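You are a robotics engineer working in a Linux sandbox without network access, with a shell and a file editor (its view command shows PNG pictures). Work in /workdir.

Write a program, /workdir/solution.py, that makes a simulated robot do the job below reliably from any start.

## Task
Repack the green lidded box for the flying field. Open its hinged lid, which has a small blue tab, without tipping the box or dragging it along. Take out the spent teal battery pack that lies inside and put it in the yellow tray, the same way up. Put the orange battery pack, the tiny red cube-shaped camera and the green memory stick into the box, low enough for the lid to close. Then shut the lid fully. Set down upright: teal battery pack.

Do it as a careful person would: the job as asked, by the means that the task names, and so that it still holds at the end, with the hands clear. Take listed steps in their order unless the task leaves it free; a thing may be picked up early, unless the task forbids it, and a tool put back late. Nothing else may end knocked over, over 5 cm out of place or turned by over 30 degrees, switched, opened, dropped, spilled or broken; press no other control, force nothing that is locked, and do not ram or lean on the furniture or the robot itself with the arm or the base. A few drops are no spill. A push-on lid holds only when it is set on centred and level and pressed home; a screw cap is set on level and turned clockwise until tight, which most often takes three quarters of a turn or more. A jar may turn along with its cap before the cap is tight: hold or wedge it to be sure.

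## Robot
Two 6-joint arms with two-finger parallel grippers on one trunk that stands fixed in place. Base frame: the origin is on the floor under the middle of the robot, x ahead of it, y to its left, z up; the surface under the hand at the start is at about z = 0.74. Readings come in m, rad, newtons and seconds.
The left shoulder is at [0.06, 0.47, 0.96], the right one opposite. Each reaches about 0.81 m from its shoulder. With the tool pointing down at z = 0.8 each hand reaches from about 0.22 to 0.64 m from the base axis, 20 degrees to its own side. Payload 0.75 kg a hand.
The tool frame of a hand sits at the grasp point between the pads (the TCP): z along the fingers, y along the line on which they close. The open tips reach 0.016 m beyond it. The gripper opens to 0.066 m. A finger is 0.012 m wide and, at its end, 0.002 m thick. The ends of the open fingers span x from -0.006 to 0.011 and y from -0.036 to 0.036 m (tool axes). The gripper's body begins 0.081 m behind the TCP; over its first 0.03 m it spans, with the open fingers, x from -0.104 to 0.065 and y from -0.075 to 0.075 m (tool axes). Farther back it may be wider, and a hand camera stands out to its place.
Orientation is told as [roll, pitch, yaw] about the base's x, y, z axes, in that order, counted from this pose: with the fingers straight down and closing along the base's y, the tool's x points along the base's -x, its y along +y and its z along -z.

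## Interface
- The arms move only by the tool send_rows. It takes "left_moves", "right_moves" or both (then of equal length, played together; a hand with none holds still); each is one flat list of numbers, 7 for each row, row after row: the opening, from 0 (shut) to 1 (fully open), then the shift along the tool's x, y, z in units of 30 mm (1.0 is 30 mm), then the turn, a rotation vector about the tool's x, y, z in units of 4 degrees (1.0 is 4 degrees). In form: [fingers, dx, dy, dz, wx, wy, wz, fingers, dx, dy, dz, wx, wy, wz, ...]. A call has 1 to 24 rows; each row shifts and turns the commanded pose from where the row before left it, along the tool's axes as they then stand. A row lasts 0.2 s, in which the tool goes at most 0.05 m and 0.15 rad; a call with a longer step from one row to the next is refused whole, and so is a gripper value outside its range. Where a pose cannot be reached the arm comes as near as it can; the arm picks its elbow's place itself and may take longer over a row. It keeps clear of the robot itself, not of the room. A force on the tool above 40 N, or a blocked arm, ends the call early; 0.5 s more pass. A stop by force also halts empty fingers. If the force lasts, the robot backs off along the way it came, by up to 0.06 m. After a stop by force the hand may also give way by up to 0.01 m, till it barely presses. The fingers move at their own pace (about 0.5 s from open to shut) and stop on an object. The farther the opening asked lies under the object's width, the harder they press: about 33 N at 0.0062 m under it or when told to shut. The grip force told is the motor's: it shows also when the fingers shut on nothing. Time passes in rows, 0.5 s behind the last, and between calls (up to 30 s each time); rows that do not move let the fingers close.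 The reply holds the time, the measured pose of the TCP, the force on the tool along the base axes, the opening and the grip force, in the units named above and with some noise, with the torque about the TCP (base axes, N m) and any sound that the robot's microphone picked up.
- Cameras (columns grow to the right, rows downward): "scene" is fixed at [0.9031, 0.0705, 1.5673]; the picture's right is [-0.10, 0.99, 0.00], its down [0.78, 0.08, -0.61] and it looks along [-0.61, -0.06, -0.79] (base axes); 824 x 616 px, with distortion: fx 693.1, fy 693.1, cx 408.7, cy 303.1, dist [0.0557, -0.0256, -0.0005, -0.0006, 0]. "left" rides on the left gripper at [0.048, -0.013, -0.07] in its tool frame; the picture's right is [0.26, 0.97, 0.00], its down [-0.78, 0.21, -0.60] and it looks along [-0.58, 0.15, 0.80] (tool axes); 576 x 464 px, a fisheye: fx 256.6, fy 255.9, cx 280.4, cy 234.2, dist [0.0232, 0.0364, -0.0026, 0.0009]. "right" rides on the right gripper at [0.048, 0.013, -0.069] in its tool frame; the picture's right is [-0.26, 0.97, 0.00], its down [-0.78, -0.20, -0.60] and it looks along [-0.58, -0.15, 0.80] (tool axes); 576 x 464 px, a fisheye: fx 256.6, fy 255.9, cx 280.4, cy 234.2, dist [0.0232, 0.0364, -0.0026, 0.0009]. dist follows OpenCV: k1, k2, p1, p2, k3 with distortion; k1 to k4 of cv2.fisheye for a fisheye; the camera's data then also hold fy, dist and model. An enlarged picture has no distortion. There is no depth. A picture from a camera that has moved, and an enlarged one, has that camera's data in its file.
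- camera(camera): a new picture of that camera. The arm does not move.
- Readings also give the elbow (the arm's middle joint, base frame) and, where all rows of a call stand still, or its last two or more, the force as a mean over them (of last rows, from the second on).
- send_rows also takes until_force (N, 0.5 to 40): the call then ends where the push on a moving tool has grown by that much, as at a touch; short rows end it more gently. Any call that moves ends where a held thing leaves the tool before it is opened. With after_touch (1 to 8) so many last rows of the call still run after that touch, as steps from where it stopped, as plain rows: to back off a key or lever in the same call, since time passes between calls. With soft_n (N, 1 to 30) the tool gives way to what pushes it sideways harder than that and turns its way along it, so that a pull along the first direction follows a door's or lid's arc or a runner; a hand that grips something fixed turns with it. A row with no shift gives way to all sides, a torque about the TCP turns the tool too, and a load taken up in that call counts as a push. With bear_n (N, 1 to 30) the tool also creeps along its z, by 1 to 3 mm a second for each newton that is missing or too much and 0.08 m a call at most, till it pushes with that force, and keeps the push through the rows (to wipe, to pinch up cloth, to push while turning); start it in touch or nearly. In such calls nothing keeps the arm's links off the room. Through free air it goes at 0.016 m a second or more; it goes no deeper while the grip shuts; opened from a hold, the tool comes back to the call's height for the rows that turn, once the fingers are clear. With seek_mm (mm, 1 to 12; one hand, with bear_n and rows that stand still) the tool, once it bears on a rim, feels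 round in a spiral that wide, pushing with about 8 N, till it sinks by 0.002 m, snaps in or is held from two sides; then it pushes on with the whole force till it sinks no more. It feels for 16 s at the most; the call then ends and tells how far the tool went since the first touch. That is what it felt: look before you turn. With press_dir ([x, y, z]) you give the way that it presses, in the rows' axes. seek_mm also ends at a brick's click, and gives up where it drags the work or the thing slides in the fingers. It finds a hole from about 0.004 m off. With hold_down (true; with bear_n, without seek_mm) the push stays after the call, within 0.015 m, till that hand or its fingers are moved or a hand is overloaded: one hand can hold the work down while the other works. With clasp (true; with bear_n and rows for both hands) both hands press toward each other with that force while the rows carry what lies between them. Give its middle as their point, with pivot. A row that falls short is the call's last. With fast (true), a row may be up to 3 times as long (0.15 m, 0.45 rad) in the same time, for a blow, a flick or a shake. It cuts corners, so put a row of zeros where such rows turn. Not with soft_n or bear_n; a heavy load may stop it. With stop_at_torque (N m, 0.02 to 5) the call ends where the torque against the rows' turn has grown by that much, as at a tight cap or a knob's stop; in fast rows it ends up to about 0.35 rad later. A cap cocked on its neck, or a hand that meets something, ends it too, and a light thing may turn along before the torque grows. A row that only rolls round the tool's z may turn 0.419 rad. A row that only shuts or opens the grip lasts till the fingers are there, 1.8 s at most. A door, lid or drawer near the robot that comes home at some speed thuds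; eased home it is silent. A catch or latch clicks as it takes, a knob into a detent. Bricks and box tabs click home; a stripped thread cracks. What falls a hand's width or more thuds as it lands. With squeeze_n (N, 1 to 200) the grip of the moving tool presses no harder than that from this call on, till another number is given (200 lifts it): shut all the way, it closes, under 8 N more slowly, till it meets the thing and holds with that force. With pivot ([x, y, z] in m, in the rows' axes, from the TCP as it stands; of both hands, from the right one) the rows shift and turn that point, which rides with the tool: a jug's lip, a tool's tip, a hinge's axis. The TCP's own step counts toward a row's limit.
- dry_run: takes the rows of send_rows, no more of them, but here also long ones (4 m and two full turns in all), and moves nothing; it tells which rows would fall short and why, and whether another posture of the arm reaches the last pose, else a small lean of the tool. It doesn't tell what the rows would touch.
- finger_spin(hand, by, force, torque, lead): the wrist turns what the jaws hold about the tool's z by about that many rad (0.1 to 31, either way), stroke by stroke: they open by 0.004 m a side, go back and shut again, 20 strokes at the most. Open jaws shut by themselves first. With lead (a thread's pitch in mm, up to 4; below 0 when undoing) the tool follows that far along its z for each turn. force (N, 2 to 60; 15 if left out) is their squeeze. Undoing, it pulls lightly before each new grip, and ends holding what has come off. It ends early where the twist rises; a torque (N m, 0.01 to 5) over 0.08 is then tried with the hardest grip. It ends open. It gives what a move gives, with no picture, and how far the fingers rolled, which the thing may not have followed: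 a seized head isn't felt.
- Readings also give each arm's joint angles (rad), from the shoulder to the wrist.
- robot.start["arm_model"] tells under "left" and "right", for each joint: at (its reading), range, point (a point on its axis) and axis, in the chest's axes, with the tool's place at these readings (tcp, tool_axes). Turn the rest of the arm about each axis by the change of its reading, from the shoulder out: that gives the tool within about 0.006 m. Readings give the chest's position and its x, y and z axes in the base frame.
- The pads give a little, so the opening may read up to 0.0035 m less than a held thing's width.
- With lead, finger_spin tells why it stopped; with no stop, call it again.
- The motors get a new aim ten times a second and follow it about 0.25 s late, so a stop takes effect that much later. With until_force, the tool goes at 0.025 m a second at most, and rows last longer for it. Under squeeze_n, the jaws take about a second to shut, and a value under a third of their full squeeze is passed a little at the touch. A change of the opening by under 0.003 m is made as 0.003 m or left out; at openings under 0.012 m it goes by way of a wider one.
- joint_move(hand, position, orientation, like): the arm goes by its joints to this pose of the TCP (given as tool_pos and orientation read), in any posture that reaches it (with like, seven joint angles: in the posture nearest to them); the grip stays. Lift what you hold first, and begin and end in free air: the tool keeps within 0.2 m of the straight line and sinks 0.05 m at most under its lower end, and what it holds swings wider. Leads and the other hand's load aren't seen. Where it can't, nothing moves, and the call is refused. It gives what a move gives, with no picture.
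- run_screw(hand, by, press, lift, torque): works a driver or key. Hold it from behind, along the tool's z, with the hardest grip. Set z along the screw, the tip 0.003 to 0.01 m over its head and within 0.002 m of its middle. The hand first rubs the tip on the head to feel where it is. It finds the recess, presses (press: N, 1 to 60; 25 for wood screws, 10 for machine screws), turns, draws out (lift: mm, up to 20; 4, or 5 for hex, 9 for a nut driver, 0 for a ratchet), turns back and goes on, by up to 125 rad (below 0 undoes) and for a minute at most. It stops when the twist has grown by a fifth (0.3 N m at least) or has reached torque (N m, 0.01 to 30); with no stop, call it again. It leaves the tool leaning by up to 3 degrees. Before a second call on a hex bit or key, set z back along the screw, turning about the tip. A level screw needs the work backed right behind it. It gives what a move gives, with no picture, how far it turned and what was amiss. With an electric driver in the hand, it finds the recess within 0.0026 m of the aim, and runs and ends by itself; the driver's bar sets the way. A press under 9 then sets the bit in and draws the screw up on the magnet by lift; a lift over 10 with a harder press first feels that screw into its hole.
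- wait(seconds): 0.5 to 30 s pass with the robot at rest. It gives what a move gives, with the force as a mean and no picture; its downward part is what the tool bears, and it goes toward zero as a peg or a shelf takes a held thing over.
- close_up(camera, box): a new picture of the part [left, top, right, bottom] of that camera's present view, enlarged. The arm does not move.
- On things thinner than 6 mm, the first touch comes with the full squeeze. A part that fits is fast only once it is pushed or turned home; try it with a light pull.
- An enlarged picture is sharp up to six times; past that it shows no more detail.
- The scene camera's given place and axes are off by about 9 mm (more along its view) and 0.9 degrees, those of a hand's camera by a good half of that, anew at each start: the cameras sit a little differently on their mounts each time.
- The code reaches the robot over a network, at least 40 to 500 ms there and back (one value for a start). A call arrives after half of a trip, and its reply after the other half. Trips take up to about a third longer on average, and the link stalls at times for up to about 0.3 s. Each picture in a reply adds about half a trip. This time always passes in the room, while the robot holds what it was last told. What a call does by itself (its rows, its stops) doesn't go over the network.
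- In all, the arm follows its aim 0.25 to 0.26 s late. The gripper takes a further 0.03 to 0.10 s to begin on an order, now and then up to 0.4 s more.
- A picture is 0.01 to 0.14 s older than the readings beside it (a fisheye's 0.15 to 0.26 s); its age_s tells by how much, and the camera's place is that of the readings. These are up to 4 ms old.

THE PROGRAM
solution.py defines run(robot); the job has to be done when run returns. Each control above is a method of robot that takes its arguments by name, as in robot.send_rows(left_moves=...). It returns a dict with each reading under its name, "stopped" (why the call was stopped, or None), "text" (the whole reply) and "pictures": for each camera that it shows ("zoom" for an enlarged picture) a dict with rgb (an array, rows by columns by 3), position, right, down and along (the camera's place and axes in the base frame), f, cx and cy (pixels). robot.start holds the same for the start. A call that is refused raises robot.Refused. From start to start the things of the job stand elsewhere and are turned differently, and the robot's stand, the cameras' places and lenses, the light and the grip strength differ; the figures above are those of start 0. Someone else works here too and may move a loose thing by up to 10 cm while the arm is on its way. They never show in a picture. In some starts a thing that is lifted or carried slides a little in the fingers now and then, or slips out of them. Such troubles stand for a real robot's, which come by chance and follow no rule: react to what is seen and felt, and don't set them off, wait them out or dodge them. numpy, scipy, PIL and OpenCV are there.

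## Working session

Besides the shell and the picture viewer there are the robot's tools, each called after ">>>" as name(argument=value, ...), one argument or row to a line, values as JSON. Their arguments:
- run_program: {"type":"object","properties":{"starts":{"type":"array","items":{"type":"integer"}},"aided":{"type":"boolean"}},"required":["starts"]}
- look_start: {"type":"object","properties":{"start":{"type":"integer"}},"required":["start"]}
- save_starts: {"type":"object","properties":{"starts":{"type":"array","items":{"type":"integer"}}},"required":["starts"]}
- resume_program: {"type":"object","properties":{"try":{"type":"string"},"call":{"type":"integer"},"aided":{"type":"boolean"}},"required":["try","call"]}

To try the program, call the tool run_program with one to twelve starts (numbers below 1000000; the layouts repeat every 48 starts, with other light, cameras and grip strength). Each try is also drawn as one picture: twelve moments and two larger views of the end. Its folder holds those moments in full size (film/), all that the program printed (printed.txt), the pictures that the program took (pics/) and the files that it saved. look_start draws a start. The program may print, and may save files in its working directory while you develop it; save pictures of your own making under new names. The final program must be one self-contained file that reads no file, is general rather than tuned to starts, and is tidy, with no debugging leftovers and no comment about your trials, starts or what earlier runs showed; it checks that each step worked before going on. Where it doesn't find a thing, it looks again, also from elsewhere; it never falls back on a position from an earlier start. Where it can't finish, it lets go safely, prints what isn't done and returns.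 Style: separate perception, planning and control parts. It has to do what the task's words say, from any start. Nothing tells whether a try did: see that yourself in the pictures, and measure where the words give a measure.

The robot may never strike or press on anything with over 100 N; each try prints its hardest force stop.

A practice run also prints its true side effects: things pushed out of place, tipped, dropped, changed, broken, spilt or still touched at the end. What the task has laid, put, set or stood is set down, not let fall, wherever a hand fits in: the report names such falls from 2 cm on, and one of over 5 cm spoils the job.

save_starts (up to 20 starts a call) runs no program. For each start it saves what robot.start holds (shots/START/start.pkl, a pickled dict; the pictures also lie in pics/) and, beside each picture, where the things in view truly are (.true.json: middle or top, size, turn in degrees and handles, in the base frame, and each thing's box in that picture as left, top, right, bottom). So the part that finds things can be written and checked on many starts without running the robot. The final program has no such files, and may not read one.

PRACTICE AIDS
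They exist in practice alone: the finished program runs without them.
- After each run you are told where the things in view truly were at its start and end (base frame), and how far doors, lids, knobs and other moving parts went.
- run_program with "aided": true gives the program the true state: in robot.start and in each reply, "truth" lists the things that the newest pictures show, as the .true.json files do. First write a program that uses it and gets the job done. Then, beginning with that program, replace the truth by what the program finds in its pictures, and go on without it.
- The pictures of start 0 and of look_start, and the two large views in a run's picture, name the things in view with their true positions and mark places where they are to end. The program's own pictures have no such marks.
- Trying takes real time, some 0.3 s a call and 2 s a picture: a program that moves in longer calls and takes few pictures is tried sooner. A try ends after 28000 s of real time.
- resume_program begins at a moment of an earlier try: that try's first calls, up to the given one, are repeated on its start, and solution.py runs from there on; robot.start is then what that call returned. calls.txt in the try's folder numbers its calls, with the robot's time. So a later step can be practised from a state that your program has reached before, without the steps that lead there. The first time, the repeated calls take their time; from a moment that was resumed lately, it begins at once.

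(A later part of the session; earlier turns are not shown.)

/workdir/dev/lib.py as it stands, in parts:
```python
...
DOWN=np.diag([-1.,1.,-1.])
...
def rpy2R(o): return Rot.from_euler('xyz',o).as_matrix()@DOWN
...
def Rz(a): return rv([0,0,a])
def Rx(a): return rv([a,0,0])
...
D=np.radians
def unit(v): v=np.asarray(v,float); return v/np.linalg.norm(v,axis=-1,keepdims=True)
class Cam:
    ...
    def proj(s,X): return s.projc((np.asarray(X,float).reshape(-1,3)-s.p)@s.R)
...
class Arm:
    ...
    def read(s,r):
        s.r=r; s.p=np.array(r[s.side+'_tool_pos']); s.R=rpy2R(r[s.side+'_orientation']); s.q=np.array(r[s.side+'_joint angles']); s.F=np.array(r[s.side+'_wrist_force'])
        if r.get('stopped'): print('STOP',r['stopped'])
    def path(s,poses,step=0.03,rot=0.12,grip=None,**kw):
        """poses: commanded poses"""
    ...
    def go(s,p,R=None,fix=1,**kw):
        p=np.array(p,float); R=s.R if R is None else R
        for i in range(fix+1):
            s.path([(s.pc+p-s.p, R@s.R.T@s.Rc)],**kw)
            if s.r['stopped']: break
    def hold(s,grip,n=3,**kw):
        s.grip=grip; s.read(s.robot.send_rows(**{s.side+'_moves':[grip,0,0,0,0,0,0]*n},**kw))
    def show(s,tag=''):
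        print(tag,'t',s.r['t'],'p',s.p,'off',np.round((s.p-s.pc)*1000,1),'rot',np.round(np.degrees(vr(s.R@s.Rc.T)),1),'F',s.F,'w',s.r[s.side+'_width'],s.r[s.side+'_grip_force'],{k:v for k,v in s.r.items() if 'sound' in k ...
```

View /workdir/runs/006_start0/film.png

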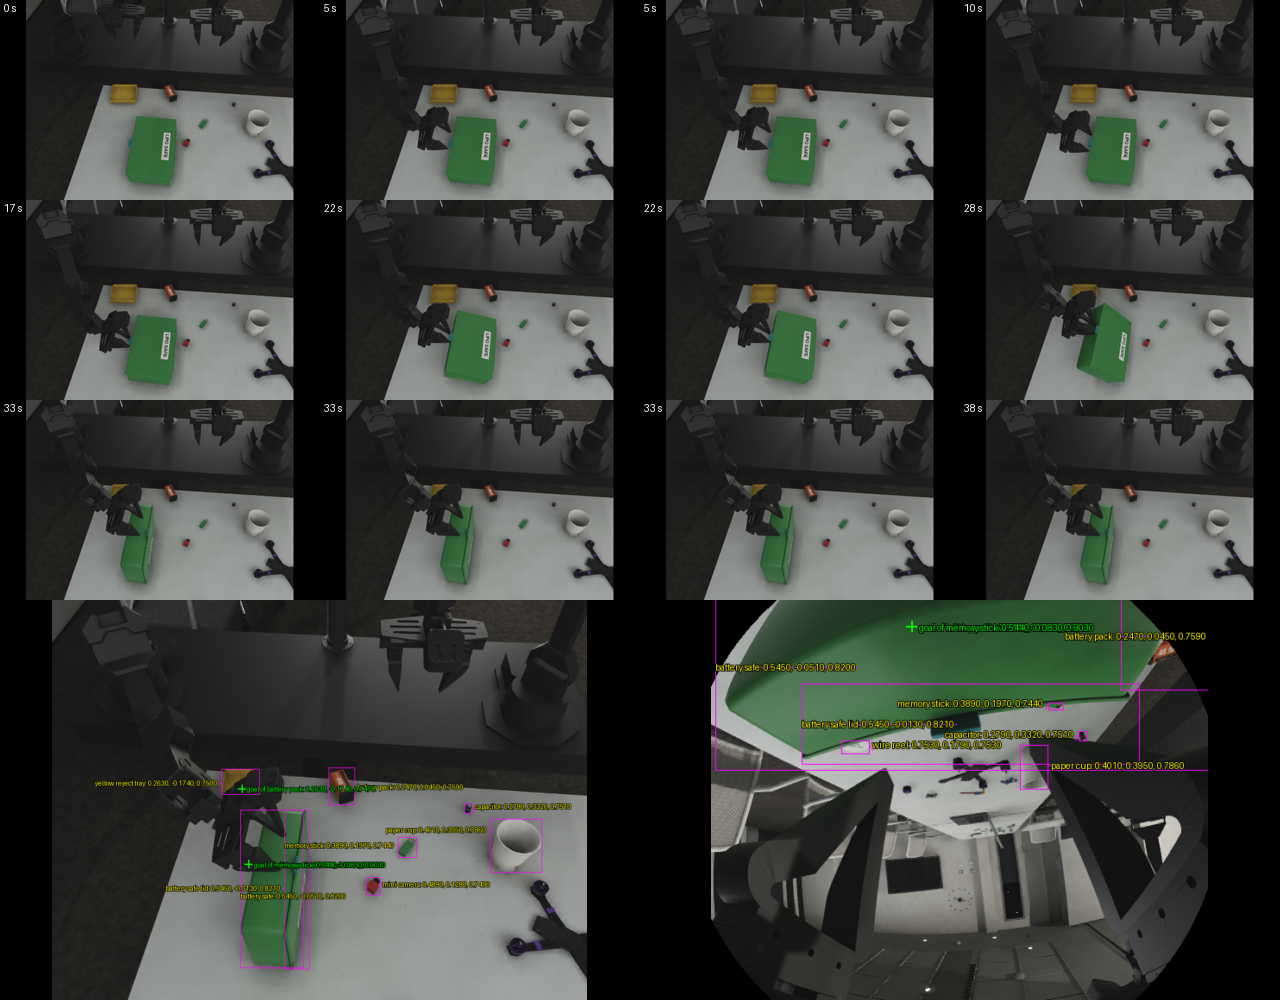

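```bash
cd /workdir; cat > solution.py <<'E'
import sys; sys.path.insert(0,'/workdir/dev')
from lib import *
def run(robot):
    T={t['name']:t for t in robot.start['truth']}
    b=np.array(T['battery safe']['centre']); piv=np.array(T['battery safe lid']['pivot'])
    a=Arm(robot,'right'); l=Arm(robot,'left')
    def st(a,tag,cam=None):
        r=robot.camera(camera=cam) if cam else a.r
        T={t['name']:t for t in r['truth']}; a.show(tag)
        print('     ',[(n[8:],t['centre'],t.get('now',t.get('yaw')),t.get('tilt')) for n,t in T.items() if 'safe' in n],[l for l in a.r['text'].split('\n') if not l.startswith(('left','right','chest','t:'))],a.r['left_tool_pos'],a.r['left_wrist_force'])
    RL=Rx(D(-20))@Rz(D(-90))@DOWN
    tl=np.array([b[0]-0.03,b[1]+0.073,0.814])
    l.go(tl-RL[:,2]*0.016+[0,0,0.08],RL,fix=0,grip=0)
    l.go(tl-RL[:,2]*0.016+[0,0,0.01],RL,fix=2); st(l,'L above','left')
    R=Rx(D(40))@Rz(D(90))@DOWN
    tip=np.array([b[0]+0.002,b[1]-0.088,0.811]); 
    a.go(tip-R[:,2]*0.016+[0,-0.02,0.1],R,fix=0)
    a.go(tip-R[:,2]*0.016+[0,-0.0,0.02],R,fix=2)
    a.go(tip-R[:,2]*0.016,R,fix=2,step=0.01); st(a,'at')
    l.hold(0,6,bear_n=25,hold_down=True,press_dir=[float(x) for x in l.Rc.T@[0,0,-1]]); st(l,'L press','left'); print(l.r['text'])
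    a.hold(0,3,squeeze_n=25); st(a,'shut','right')
    for k in range(14):
        a.path([(a.pc+[0,0,0.005],a.Rc)]); st(a,k)
        if {t['name']:t for t in a.r['truth']}['battery safe lid']['now']>6: break
    st(a,'held','scene')
E
```

```text
(no output)
```

>>> run_program(
  starts=[0],
  aided=true,
)

```text
start 0: the program ran to its end; ended at 36 s after 31 calls; force stops 0; side effects: battery safe was pushed out of place; battery safe is still touched; battery safe lid is still touched; picture: runs/007_start0/film.png
truly, at the start (base frame, m): battery safe lid middle [0.544, -0.001, 0.813], turned to -0.0 degrees (shut 0.0, open 115.0); yellow reject tray middle [0.263, -0.174, 0.75], turned -85.0 degrees; battery pack middle [0.247, 0.045, 0.759], turned -154.0 degrees; battery safe middle [0.544, 0.0, 0.775], turned 0.0 degrees; mini camera middle [0.489, 0.128, 0.749], turned -119.0 degrees; memory stick middle [0.389, 0.197, 0.744], turned 147.0 degrees; capacitor middle [0.279, 0.332, 0.751], turned 45.0 degrees; paper cup middle [0.401, 0.395, 0.786], turned 133.0 degrees
truly, at the end (base frame, m): battery safe lid middle [0.548, -0.009, 0.827], turned to -0.0 degrees (shut 0.0, open 115.0); yellow reject tray middle [0.263, -0.174, 0.75], turned -85.0 degrees; battery pack middle [0.247, 0.045, 0.759], turned -154.0 degrees; battery safe middle [0.548, -0.015, 0.789], turned -5.0 degrees; mini camera middle [0.489, 0.128, 0.749], turned -119.0 degrees; memory stick middle [0.389, 0.197, 0.744], turned 147.0 degrees; wire reel middle [0.753, 0.179, 0.753], turned -49.0 degrees; paper cup middle [0.401, 0.395, 0.786], turned 133.0 degrees; capacitor middle [0.279, 0.332, 0.751], turned 45.0 degrees; half-built quadcopter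 middle [0.563, 0.484, 0.758], turned 63.0 degrees
truly, parts that move: battery safe lid turns from 0 (shut) to 115 (open) degrees: -0 at the start, -0 to 0.1 on the way, -0 at the end
, None), ('safe', [0.549, -0.011, 0.775], -3.0, 0)] [] [0.5237, 0.0696, 0.8327] [-6.4, 5.4, 28.8]
6 t 29.0 p [ 0.5475 -0.1071  0.8239] off [ -1.2  -7.1 -32.8] rot [-1.   2.9 -1.3] F [  1.2  -0.8 -13.5] w 0.0296 23.0 {}
      [('safe lid', [0.548, -0.012, 0.814], 0.1, None), ('safe', [0.548, -0.012, 0.775], -3.0, 0)] [] [0.5237, 0.0697, 0.8329] [-7.8, 6.9, 26.6]
7 t 29.9 p [ 0.5467 -0.1073  0.8258] off [ -2.   -7.3 -35.9] rot [-1.2  3.3 -1.3] F [  1.5  -1.1 -14.7] w 0.0292 22.7 {}
      [('safe lid', [0.548, -0.012, 0.815], 0.1, None), ('safe', [0.548, -0.012, 0.776], -4.0, 1)] [] [0.5238, 0.0696, 0.8329] [-7.8, 7.2, 28.4]
8 t 30.9 p [ 0.5459 -0.1073  0.8278] off [ -2.8  -7.3 -38.9] rot [-1.4  3.7 -1.3] F [  2.5  -0.2 -16.1] w 0.0296 23.0 {}
      [('safe lid', [0.548, -0.012, 0.816], 0.1, None), ('safe', [0.547, -0.013, 0.777], -4.0, 1)] [] [0.5239, 0.0698, 0.8329] [-9.0, 7.0, 27.9]
9 t 31.9 p [ 0.5453 -0.107   0.8307] off [ -3.4  -7.  -41. ] rot [-1.4  4.1 -1.4] F [  2.   -0.5 -15.8] w 0.0296 22.6 {}
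      [('safe lid', [0.548, -0.012, 0.817], 0.1, None), ('safe', [0.547, -0.013, 0.778], -4.0, 3)] [] [0.5244, 0.0701, 0.8328] [-7.5, 7.6, 29.6]
10 t 33.0 p [ 0.5443 -0.1063  0.8362] off [ -4.4  -6.3 -40.5] rot [-1.6  4.3 -1.2] F [  0.6   0.  -16.2] w 0.0296 23.2 {}
      [('safe lid', [0.547, -0.011, 0.82], 0.1, None), ('safe', [0.547, -0.014, 0.781], -5.0, 4)] [] [0.5251, 0.0707, 0.8326] [-7.8, 8.0, 27.8]
11 t 33.9 p [ 0.5443 -0.1058  0.8415] off [ -4.4  -5.8 -40.2] rot [-1.6  4.3 -1. ] F [ -1.3  -0.2 -15.3] w 0.0296 23.4 {}
      [('safe lid', [0.548, -0.011, 0.822], 0.0, None), ('safe', [0.547, -0.014, 0.784], -5.0, 7)] [] [0.5257, 0.0716, 0.8326] [-6.9, 6.6, 25.6]
12 t 34.8 p [ 0.5442 -0.1046  0.8473] off [ -4.5  -4.6 -39.4] rot [-1.5  4.2 -1. ] F [ -0.8  -0.3 -15.3] w 0.0296 23.6 {}
      [('safe lid', [0.548, -0.01, 0.825], -0.0, None), ('safe', [0.548, -0.015, 0.787], -5.0, 9)] [] [0.5262, 0.0722, 0.8323] [-6.4, 6.1, 26.8]
13 t 35.8 p [ 0.5444 -0.1032  0.8528] off [ -4.3  -3.2 -38.9] rot [-1.4  4.2 -0.9] F [ -0.1   0.6 -15.4] w 0.0299 23.0 {}
      [('safe lid', [0.548, -0.009, 0.827], -0.0, None), ('safe', [0.548, -0.015, 0.789], -5.0, 11)] [] [0.5267, 0.0727, 0.832] [-6.9, 7.0, 26.4]
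held t 35.8 p [ 0.5444 -0.1032  0.8528] off [ -4.3  -3.2 -38.9] rot [-1.4  4.2 -0.9] F [ -0.1   0.6 -15.4] w 0.0299 23.0 {}
      [('safe lid', [0.548, -0.009, 0.827], -0.0, None), ('safe', [0.548, -0.015, 0.789], -5.0, 11)] [] [0.5267, 0.0727, 0.832] [-6.9, 7.0, 26.4]
```

```bash
cd /workdir; d=$(ls -d runs/* | tail -1); echo $d; grep -v '^\(left_\|right_\|chest\)' $d/printed.txt | cut -c1-300
```

```text
runs/007_start0
L above t 6.9 p [0.5144 0.0791 0.8358] off [ 1.  -2.4  1.1] rot [-0.5 -0.1  0. ] F [ 5.9 -4.5  2.2] w 0.0 25.3 {}
      [('safe lid', [0.544, -0.001, 0.813], -0.0, None), ('safe', [0.544, 0.0, 0.775], 0.0, 0)] [] [0.5144, 0.0791, 0.8358] [5.9, -4.5, 2.2]
at t 17.2 p [ 0.5459 -0.0969  0.8228] off [-2.8  3.1  1.1] rot [0.4 0.6 0.2] F [-22.4 -10.7   3.3] w 0.066 0.0 {}
      [('safe lid', [0.544, -0.001, 0.813], -0.0, None), ('safe', [0.544, 0.0, 0.775], 0.0, 0)] [] [0.5133, 0.08, 0.8343] [-4.9, 3.1, 0.9]
L press t 19.1 p [0.5206 0.0746 0.8331] off [ 7.2 -6.9 -1.6] rot [-2.1 -1.9  0.3] F [-0.6  1.9 21.6] w 0.0 25.8 {}
      [('safe lid', [0.55, -0.005, 0.813], -0.0, None), ('safe', [0.55, -0.004, 0.775], 0.0, 0)] [] [0.5206, 0.0746, 0.8331] [-0.6, 1.9, 21.6]
t: 19.1
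left joints allow a turn about the tool's z of: [1.92, -4.014]
shut t 22.0 p [ 0.5518 -0.1038  0.8219] off [ 3.1 -3.8  0.2] rot [ 0.2  0.4 -0.6] F [ 1.2 -3.5  3.6] w 0.0296 23.2 {}
      [('safe lid', [0.55, -0.009, 0.813], -0.0, None), ('safe', [0.55, -0.008, 0.775], -2.0, 0)] [] [0.5231, 0.0722, 0.8327] [-3.6, 5.4, 30.3]
0 t 23.3 p [ 0.552  -0.1039  0.8219] off [ 3.3 -3.9 -4.8] rot [ 0.2  0.4 -0.7] F [ 5.7 -2.1  1.1] w 0.0296 22.9 {}
      [('safe lid', [0.55, -0.009, 0.813], -0.0, None), ('safe', [0.55, -0.008, 0.775], -2.0, 0)] [] [0.5233, 0.072, 0.8327] [-3.9, 5.8, 29.1]
1 t 24.2 p [ 0.552  -0.104   0.8219] off [ 3.3 -4.  -9.8] rot [ 0.2  0.4 -0.7] F [ 7.9  0.9 -3.5] w 0.0296 22.8 {}
      [('safe lid', [0.55, -0.009, 0.813], -0.0, None), ('safe', [0.55, -0.008, 0.775], -2.0, 0)] [] [0.5234, 0.0719, 0.8327] [-4.2, 5.1, 29.6]
2 t 25.2 p [ 0.5517 -0.1043  0.822 ] off [  3.   -4.3 -14.7] rot [ 0.2  0.7 -0.8] F [ 7.2  1.9 -6.3] w 0.0296 23.0 {}
      [('safe lid', [0.55, -0.009, 0.813], -0.0, None), ('safe', [0.55, -0.009, 0.775], -2.0, 0)] [] [0.5235, 0.0717, 0.8328] [-5.0, 4.5, 28.3]
3 t 26.1 p [ 0.5505 -0.1052  0.8226] off [  1.8  -5.2 -19.1] rot [-0.1  1.4 -1.3] F [ 1.6 -0.9 -8. ] w 0.0296 22.9 {}
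      [('safe lid', [0.55, -0.01, 0.813], -0.0, None), ('safe', [0.55, -0.009, 0.775], -2.0, 0)] [] [0.5238, 0.071, 0.8327] [-9.7, 8.0, 28.0]
4 t 27.1 p [ 0.5496 -0.1063  0.8227] off [  0.9  -6.3 -24. ] rot [-0.5  2.  -1.3] F [ 7.3  2.5 -9.9] w 0.0296 22.8 {}
      [('safe lid', [0.549, -0.011, 0.813], 0.0, None), ('safe', [0.549, -0.01, 0.775], -3.0, 0)] [] [0.5237, 0.0701, 0.8327] [-5.6, 5.7, 29.4]
5 t 28.1 p [ 0.5484 -0.1069  0.8234] off [ -0.3  -6.9 -28.3] rot [-0.9  2.5 -1.2] F [ -1.1  -2.6 -12.4] w 0.0296 22.4 {}
      [('safe lid', [0.549, -0.012, 0.814], 0.1, None), ('safe', [0.549, -0.011, 0.775], -3.0, 0)] [] [0.5237, 0.0696, 0.8327] [-6.4, 5.4, 28.8]
6 t 29.0 p [ 0.5475 -0.1071  0.8239] off [ -1.2  -7.1 -32.8] rot [-1.   2.9 -1.3] F [  1.2  -0.8 -13.5] w 0.0296 23.0 {}
      [('safe lid', [0.548, -0.012, 0.814], 0.1, None), ('safe', [0.548, -0.012, 0.775], -3.0, 0)] [] [0.5237, 0.0697, 0.8329] [-7.8, 6.9, 26.6]
7 t 29.9 p [ 0.5467 -0.1073  0.8258] off [ -2.   -7.3 -35.9] rot [-1.2  3.3 -1.3] F [  1.5  -1.1 -14.7] w 0.0292 22.7 {}
      [('safe lid', [0.548, -0.012, 0.815], 0.1, None), ('safe', [0.548, -0.012, 0.776], -4.0, 1)] [] [0.5238, 0.0696, 0.8329] [-7.8, 7.2, 28.4]
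8 t 30.9 p [ 0.5459 -0.1073  0.8278] off [ -2.8  -7.3 -38.9] rot [-1.4  3.7 -1.3] F [  2.5  -0.2 -16.1] w 0.0296 23.0 {}
      [('safe lid', [0.548, -0.012, 0.816], 0.1, None), ('safe', [0.547, -0.013, 0.777], -4.0, 1)] [] [0.5239, 0.0698, 0.8329] [-9.0, 7.0, 27.9]
9 t 31.9 p [ 0.5453 -0.107   0.8307] off [ -3.4  -7.  -41. ] rot [-1.4  4.1 -1.4] F [  2.   -0.5 -15.8] w 0.0296 22.6 {}
      [('safe lid', [0.548, -0.012, 0.817], 0.1, None), ('safe', [0.547, -0.013, 0.778], -4.0, 3)] [] [0.5244, 0.0701, 0.8328] [-7.5, 7.6, 29.6]
10 t 33.0 p [ 0.5443 -0.1063  0.8362] off [ -4.4  -6.3 -40.5] rot [-1.6  4.3 -1.2] F [  0.6   0.  -16.2] w 0.0296 23.2 {}
      [('safe lid', [0.547, -0.011, 0.82], 0.1, None), ('safe', [0.547, -0.014, 0.781], -5.0, 4)] [] [0.5251, 0.0707, 0.8326] [-7.8, 8.0, 27.8]
11 t 33.9 p [ 0.5443 -0.1058  0.8415] off [ -4.4  -5.8 -40.2] rot [-1.6  4.3 -1. ] F [ -1.3  -0.2 -15.3] w 0.0296 23.4 {}
      [('safe lid', [0.548, -0.011, 0.822], 0.0, None), ('safe', [0.547, -0.014, 0.784], -5.0, 7)] [] [0.5257, 0.0716, 0.8326] [-6.9, 6.6, 25.6]
12 t 34.8 p [ 0.5442 -0.1046  0.8473] off [ -4.5  -4.6 -39.4] rot [-1.5  4.2 -1. ] F [ -0.8  -0.3 -15.3] w 0.0296 23.6 {}
      [('safe lid', [0.548, -0.01, 0.825], -0.0, None), ('safe', [0.548, -0.015, 0.787], -5.0, 9)] [] [0.5262, 0.0722, 0.8323] [-6.4, 6.1, 26.8]
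13 t 35.8 p [ 0.5444 -0.1032  0.8528] off [ -4.3  -3.2 -38.9] rot [-1.4  4.2 -0.9] F [ -0.1   0.6 -15.4] w 0.0299 23.0 {}
      [('safe lid', [0.548, -0.009, 0.827], -0.0, None), ('safe', [0.548, -0.015, 0.789], -5.0, 11)] [] [0.5267, 0.0727, 0.832] [-6.9, 7.0, 26.4]
held t 35.8 p [ 0.5444 -0.1032  0.8528] off [ -4.3  -3.2 -38.9] rot [-1.4  4.2 -0.9] F [ -0.1   0.6 -15.4] w 0.0299 23.0 {}
      [('safe lid', [0.548, -0.009, 0.827], -0.0, None), ('safe', [0.548, -0.015, 0.789], -5.0, 11)] [] [0.5267, 0.0727, 0.832] [-6.9, 7.0, 26.4]
```

```bash
cd /workdir; d=runs/007_start0; ls $d/pics | grep png | tr '\n' ' '; python3 -c "
import cv2,numpy as np,glob
f=sorted(glob.glob('$d/pics/*.png'))[3:]
ims=[cv2.imread(x) for x in f]
s=cv2.resize(ims[3][200:616,150:666],(576,464))
cv2.imwrite('v/a.png',np.vstack([np.hstack(ims[:2]),np.hstack([ims[2],np.clip(s*1.8,0,255).astype(np.uint8)])]))"
```

```text
000_left.png 000_right.png 000_scene.png 006_left.png 017_left.png 019_right.png 037_scene.png 
```

View /workdir/v/a.png

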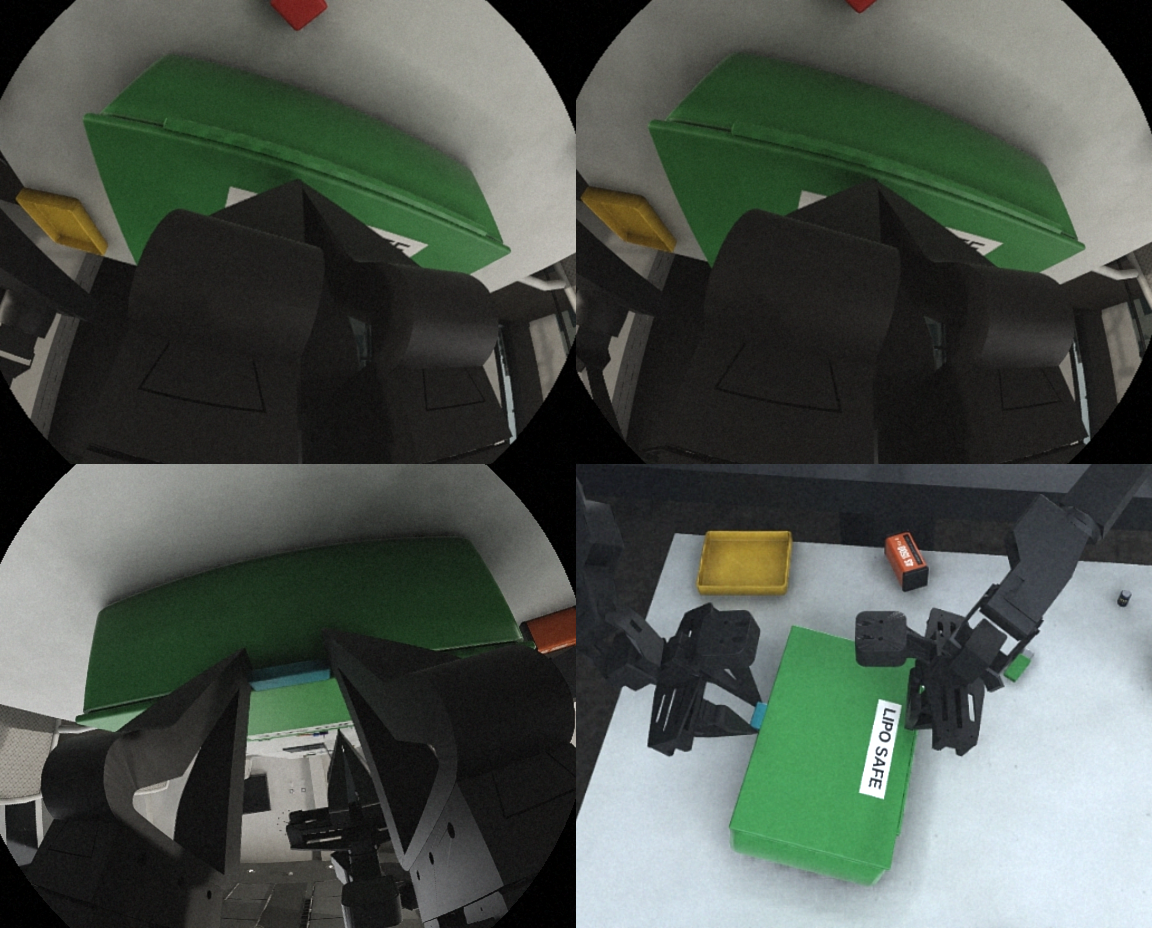

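```bash
cd /workdir; cat > solution.py <<'E'
import sys; sys.path.insert(0,'/workdir/dev')
from lib import *
def run(robot):
    log=[]; sc=Cam(robot.start['pictures']['scene'])
    A={s:Arm(robot,s) for s in('right','left')}
    def zoom(a,cam,box,tag):
        r=robot.close_up(camera=cam,box=[int(x) for x in box]) if box is not None else robot.camera(camera=cam)
        log.append(dict(side=a.side,r={k:v for k,v in a.r.items() if k!='pictures'},pic=r['pictures']['zoom' if box is not None else cam],tag=tag))
    A['right'].go([0.25,-0.35,1.05],DOWN,fix=0)
    l=A['left']; p=np.array([0.56,0.28,0.98]); v=unit(p-sc.p)
    z=unit(np.array([0,0,-1])-v*(v@[0,0,-1])); print(v,z)
    for tag,x in [('face',-v),('side',np.cross(v,z)),]:
        R=np.c_[x,np.cross(z,x),z]
        if tag=='face': R=np.c_[v,np.cross(z,v),z]
        l.go(p,R); l.show(tag)
        c=sc.proj(l.p-0.07*l.R[:,2])[0]; zoom(l,'scene',[max(0,c[0]-150),max(0,c[1]-150),min(823,c[0]+150),min(615,c[1]+150)],tag)
    l.go([0.52,0.3,0.88],Rz(D(-30))@DOWN)
    for g in [1,.6,.3,0]:
        l.hold(g,4); zoom(l,'left',None,f'full{g}'); zoom(l,'left',[180,110,420,260],f'z{g}')
    pickle.dump(dict(log=log,start=robot.start),open('log.pkl','wb'))
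E
```

```text
(no output)
```

>>> run_program(
  starts=[40],
  aided=true,
)

```text
start 40: the program ran to its end; ended at 24 s after 21 calls; force stops 0; side effects: none; picture: runs/008_start40/film.png
truly, at the start (base frame, m): battery safe lid middle [0.41, -0.165, 0.813], turned to -0.0 degrees (shut 0.0, open 115.0); yellow reject tray middle [0.269, -0.322, 0.75], turned 178.0 degrees; battery pack middle [0.235, -0.155, 0.759], turned 90.0 degrees; battery safe middle [0.41, -0.164, 0.775], turned 0.0 degrees; mini camera middle [0.34, 0.06, 0.749], turned 147.0 degrees; memory stick middle [0.256, -0.007, 0.744], turned -87.0 degrees; capacitor middle [0.229, 0.232, 0.751], turned 45.0 degrees; paper cup middle [0.351, 0.295, 0.786], turned 133.0 degrees
truly, at the end (base frame, m): battery safe lid middle [0.41, -0.165, 0.813], turned to -0.0 degrees (shut 0.0, open 115.0); yellow reject tray middle [0.269, -0.322, 0.75], turned 178.0 degrees; battery pack middle [0.235, -0.155, 0.759], turned 90.0 degrees; battery safe middle [0.41, -0.164, 0.775], turned 0.0 degrees; mini camera middle [0.34, 0.06, 0.749], turned 147.0 degrees; memory stick middle [0.256, -0.007, 0.744], turned -87.0 degrees; half-built quadcopter middle [0.513, 0.384, 0.758], turned 63.0 degrees; paper cup middle [0.351, 0.295, 0.786], turned 133.0 degrees; brushless motor middle [0.729, 0.423, 0.755], turned 92.0 degrees; speed controller middle [0.394, 0.518, 0.743], turned 31.0 degrees; flight controller middle [0.682, 0.547, 0.743], turned -25.0 degrees; capacitor middle [0.229, 0.232, 0.751], turned 45.0 degrees; power lead middle [0.534, 0.6, 0.744], turned -26.0 degrees; wire reel middle [0.618, 0.015, 0.753], turned -49.0 degrees; power lead middle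 [0.289, 0.562, 0.744], turned -82.0 degrees
truly, parts that move: battery safe lid turns from 0 (shut) to 115 (open) degrees: -0 at the start, -0 to -0 on the way, -0 at the end
[-0.17966475  0.74672512 -0.64040782] [ 0.1498092  -0.62263904 -0.76803504]
face t 6.2 p [0.5598 0.28   0.9806] off [-3.8  0.2  1.7] rot [-1.2  0.1  0.1] F [-17.    1.8  -2.6] w 0.066 0.0 {}
side t 11.1 p [0.5623 0.2813 0.9723] off [ 0.2  1.2 -5.1] rot [-1.2  0.8 -0.1] F [12.  -1.9  1.1] w 0.066 0.0 {}
```

```bash
cd /workdir/dev; cat > vf.py <<'E'
from lib import *
import glob
L=pickle.load(open(sorted(glob.glob('../runs/*/log.pkl'))[-1],'rb'))['log']
ims=[]
for e in L[:2]:
    c=Cam(e['pic']); im=(255*(c.rgb[:,:,::-1]/255.)**0.55).astype(np.uint8).copy(); p=np.array(e['r']['left_tool_pos']); R=rpy2R(e['r']['left_orientation']); ax=1 if e['tag']=='face' else 0
    for u in np.arange(-0.12,0.121,0.02):
        for w in np.arange(-0.2,0.021,0.02):
            q=c.proj(p+R[:,ax]*u+R[:,2]*w)[0]; cv2.circle(im,(int(q[0]),int(q[1])),2,(0,0,255) if abs(u)>1e-6 and abs(w)>1e-6 else (0,255,255),-1)
    ims.append(cv2.resize(im,(int(im.shape[1]*760/im.shape[0]),760)))
cv2.imwrite('../v/a.png',np.hstack(ims))
z=[cv2.resize((255*(L[i]['pic']['rgb'][:,:,::-1]/255.)**0.6).astype(np.uint8),(576,360)) for i in [3,5,7,9]]
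cv2.imwrite('../v/b.png',np.vstack([np.hstack(z[:2]),np.hstack(z[2:])]))
E
python3 vf.py
```

```text
(no output)
```

View /workdir/v/a.png

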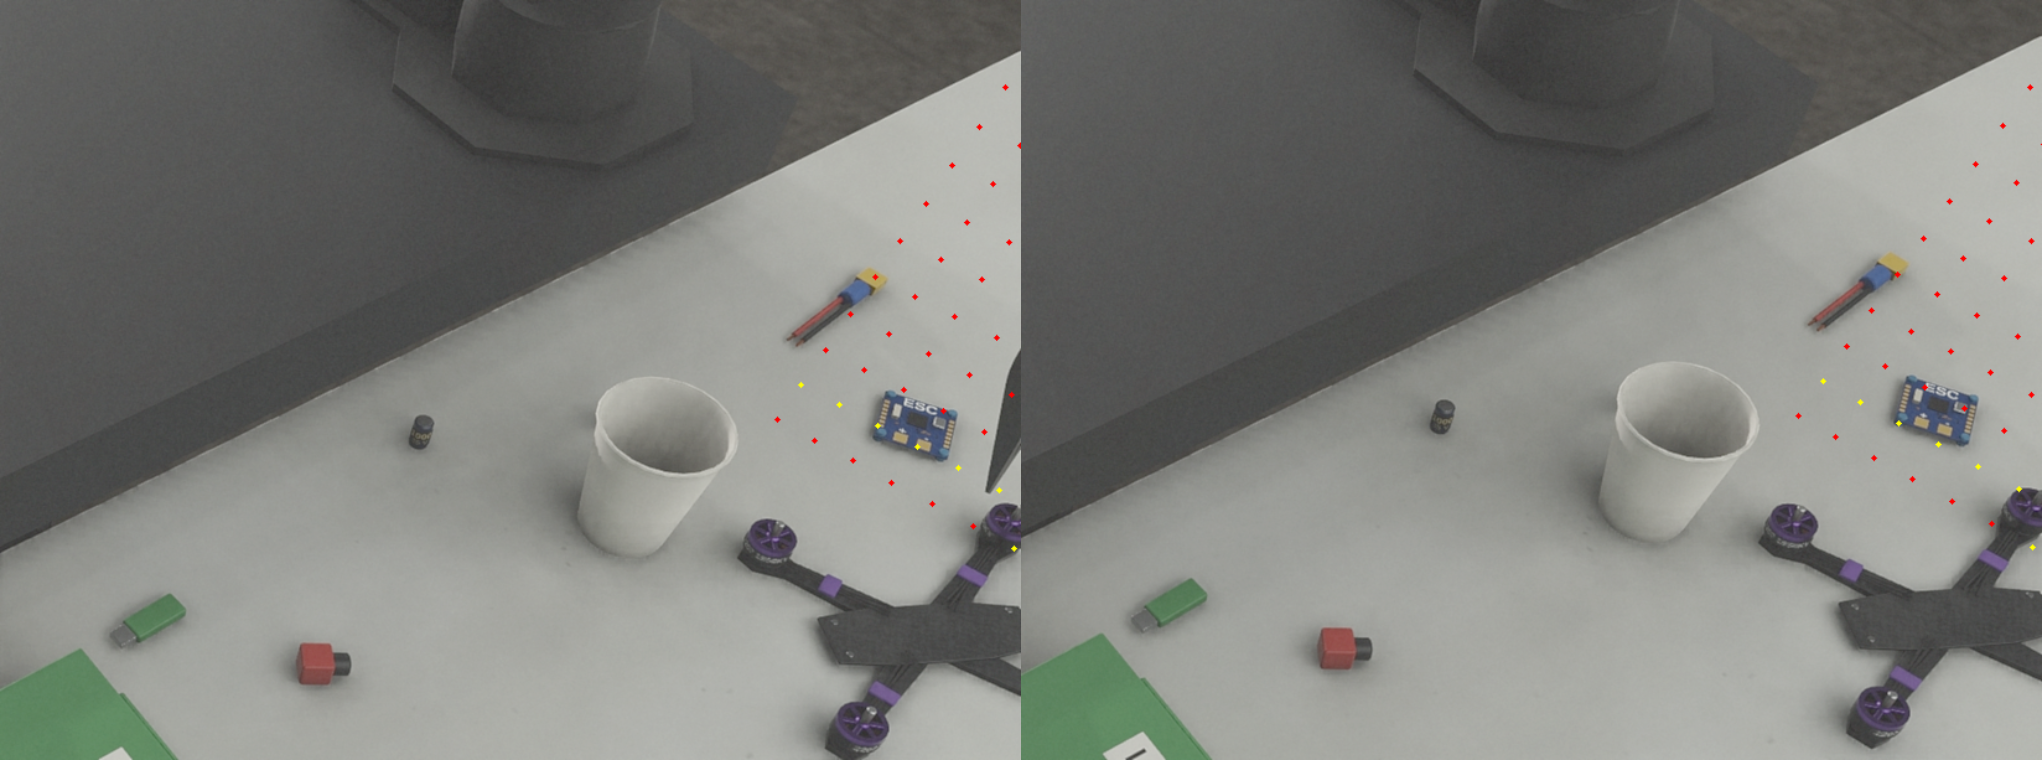

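View /workdir/v/b.png

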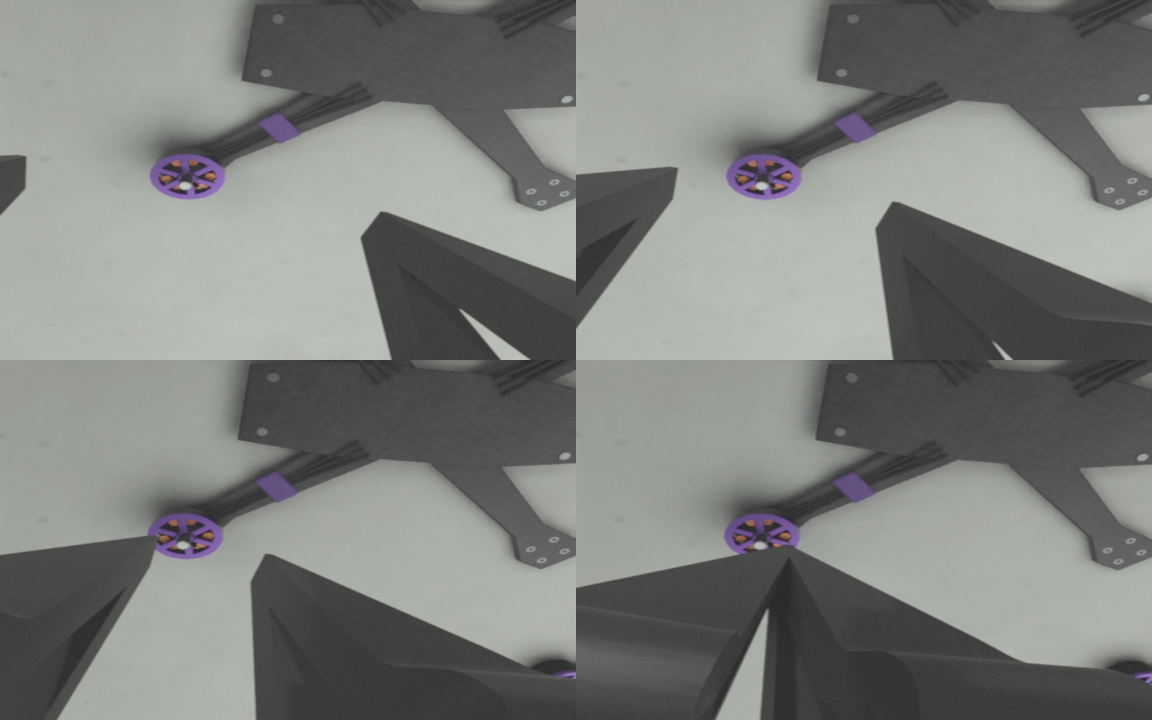

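```bash
cd /workdir; sed -i 's/p=np.array(\[0.56,0.28,0.98\])/p=np.array([0.47,0.0,0.9])/' solution.py; python3 - <<'E'
s=open('/workdir/solution.py').read()
i=s.index("    l.go([0.52,0.3,0.88]"); j=s.index("    pickle.dump")
s=s[:i]+s[j:]
s=s.replace("l.p-0.07*l.R[:,2]","l.p-0.09*l.R[:,2]").replace("l.go(p,R);","l.go(p+[0,0,0.08],R,fix=0); l.go(p,R);").replace("150","125")
open('/workdir/solution.py','w').write(s)
E
```

```text
(no output)
```

>>> run_program(
  starts=[40],
  aided=true,
)

```text
start 40: the program ran to its end; ended at 13 s after 9 calls; force stops 0; side effects: none; picture: runs/009_start40/film.png
truly, at the start (base frame, m): battery safe lid middle [0.41, -0.165, 0.813], turned to -0.0 degrees (shut 0.0, open 115.0); yellow reject tray middle [0.269, -0.322, 0.75], turned 178.0 degrees; battery pack middle [0.235, -0.155, 0.759], turned 90.0 degrees; battery safe middle [0.41, -0.164, 0.775], turned 0.0 degrees; mini camera middle [0.34, 0.06, 0.749], turned 147.0 degrees; memory stick middle [0.256, -0.007, 0.744], turned -87.0 degrees; capacitor middle [0.229, 0.232, 0.751], turned 45.0 degrees; paper cup middle [0.351, 0.295, 0.786], turned 133.0 degrees
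truly, at the end (base frame, m): battery safe lid middle [0.41, -0.165, 0.813], turned to -0.0 degrees (shut 0.0, open 115.0); yellow reject tray middle [0.269, -0.322, 0.75], turned 178.0 degrees; battery pack middle [0.235, -0.155, 0.759], turned 90.0 degrees; battery safe middle [0.41, -0.164, 0.775], turned 0.0 degrees; mini camera middle [0.34, 0.06, 0.749], turned 147.0 degrees; memory stick middle [0.256, -0.007, 0.744], turned -87.0 degrees; wire reel middle [0.618, 0.015, 0.753], turned -49.0 degrees; paper cup middle [0.351, 0.295, 0.786], turned 133.0 degrees; capacitor middle [0.229, 0.232, 0.751], turned 45.0 degrees; half-built quadcopter middle [0.513, 0.384, 0.758], turned 63.0 degrees; capacitor middle [0.287, 0.353, 0.751], turned 96.0 degrees
truly, parts that move: battery safe lid turns from 0 (shut) to 115 (open) degrees: -0 at the start, -0 to -0 on the way, -0 at the end
[-0.3048133   0.50651089 -0.80655785] [ 0.41587992 -0.69107124 -0.59115517]
face t 7.1 p [4.713e-01 1.000e-04 8.976e-01] off [-0.2 -2.3  8.7] rot [-0.8 -0.  -0.1] F [ 2.5 -1.2  2.3] w 0.066 0.0 {}
side t 13.1 p [ 0.4707 -0.0014  0.8987] off [ 0.5 -1.5  8.9] rot [-1.1 -0.4  0.1] F [ 2.8 -0.5  2.8] w 0.066 0.0 {}
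```

```bash
cd /workdir/dev; sed -i '/^z=/,$d' vf.py; python3 vf.py
```

```text
(no output)
```

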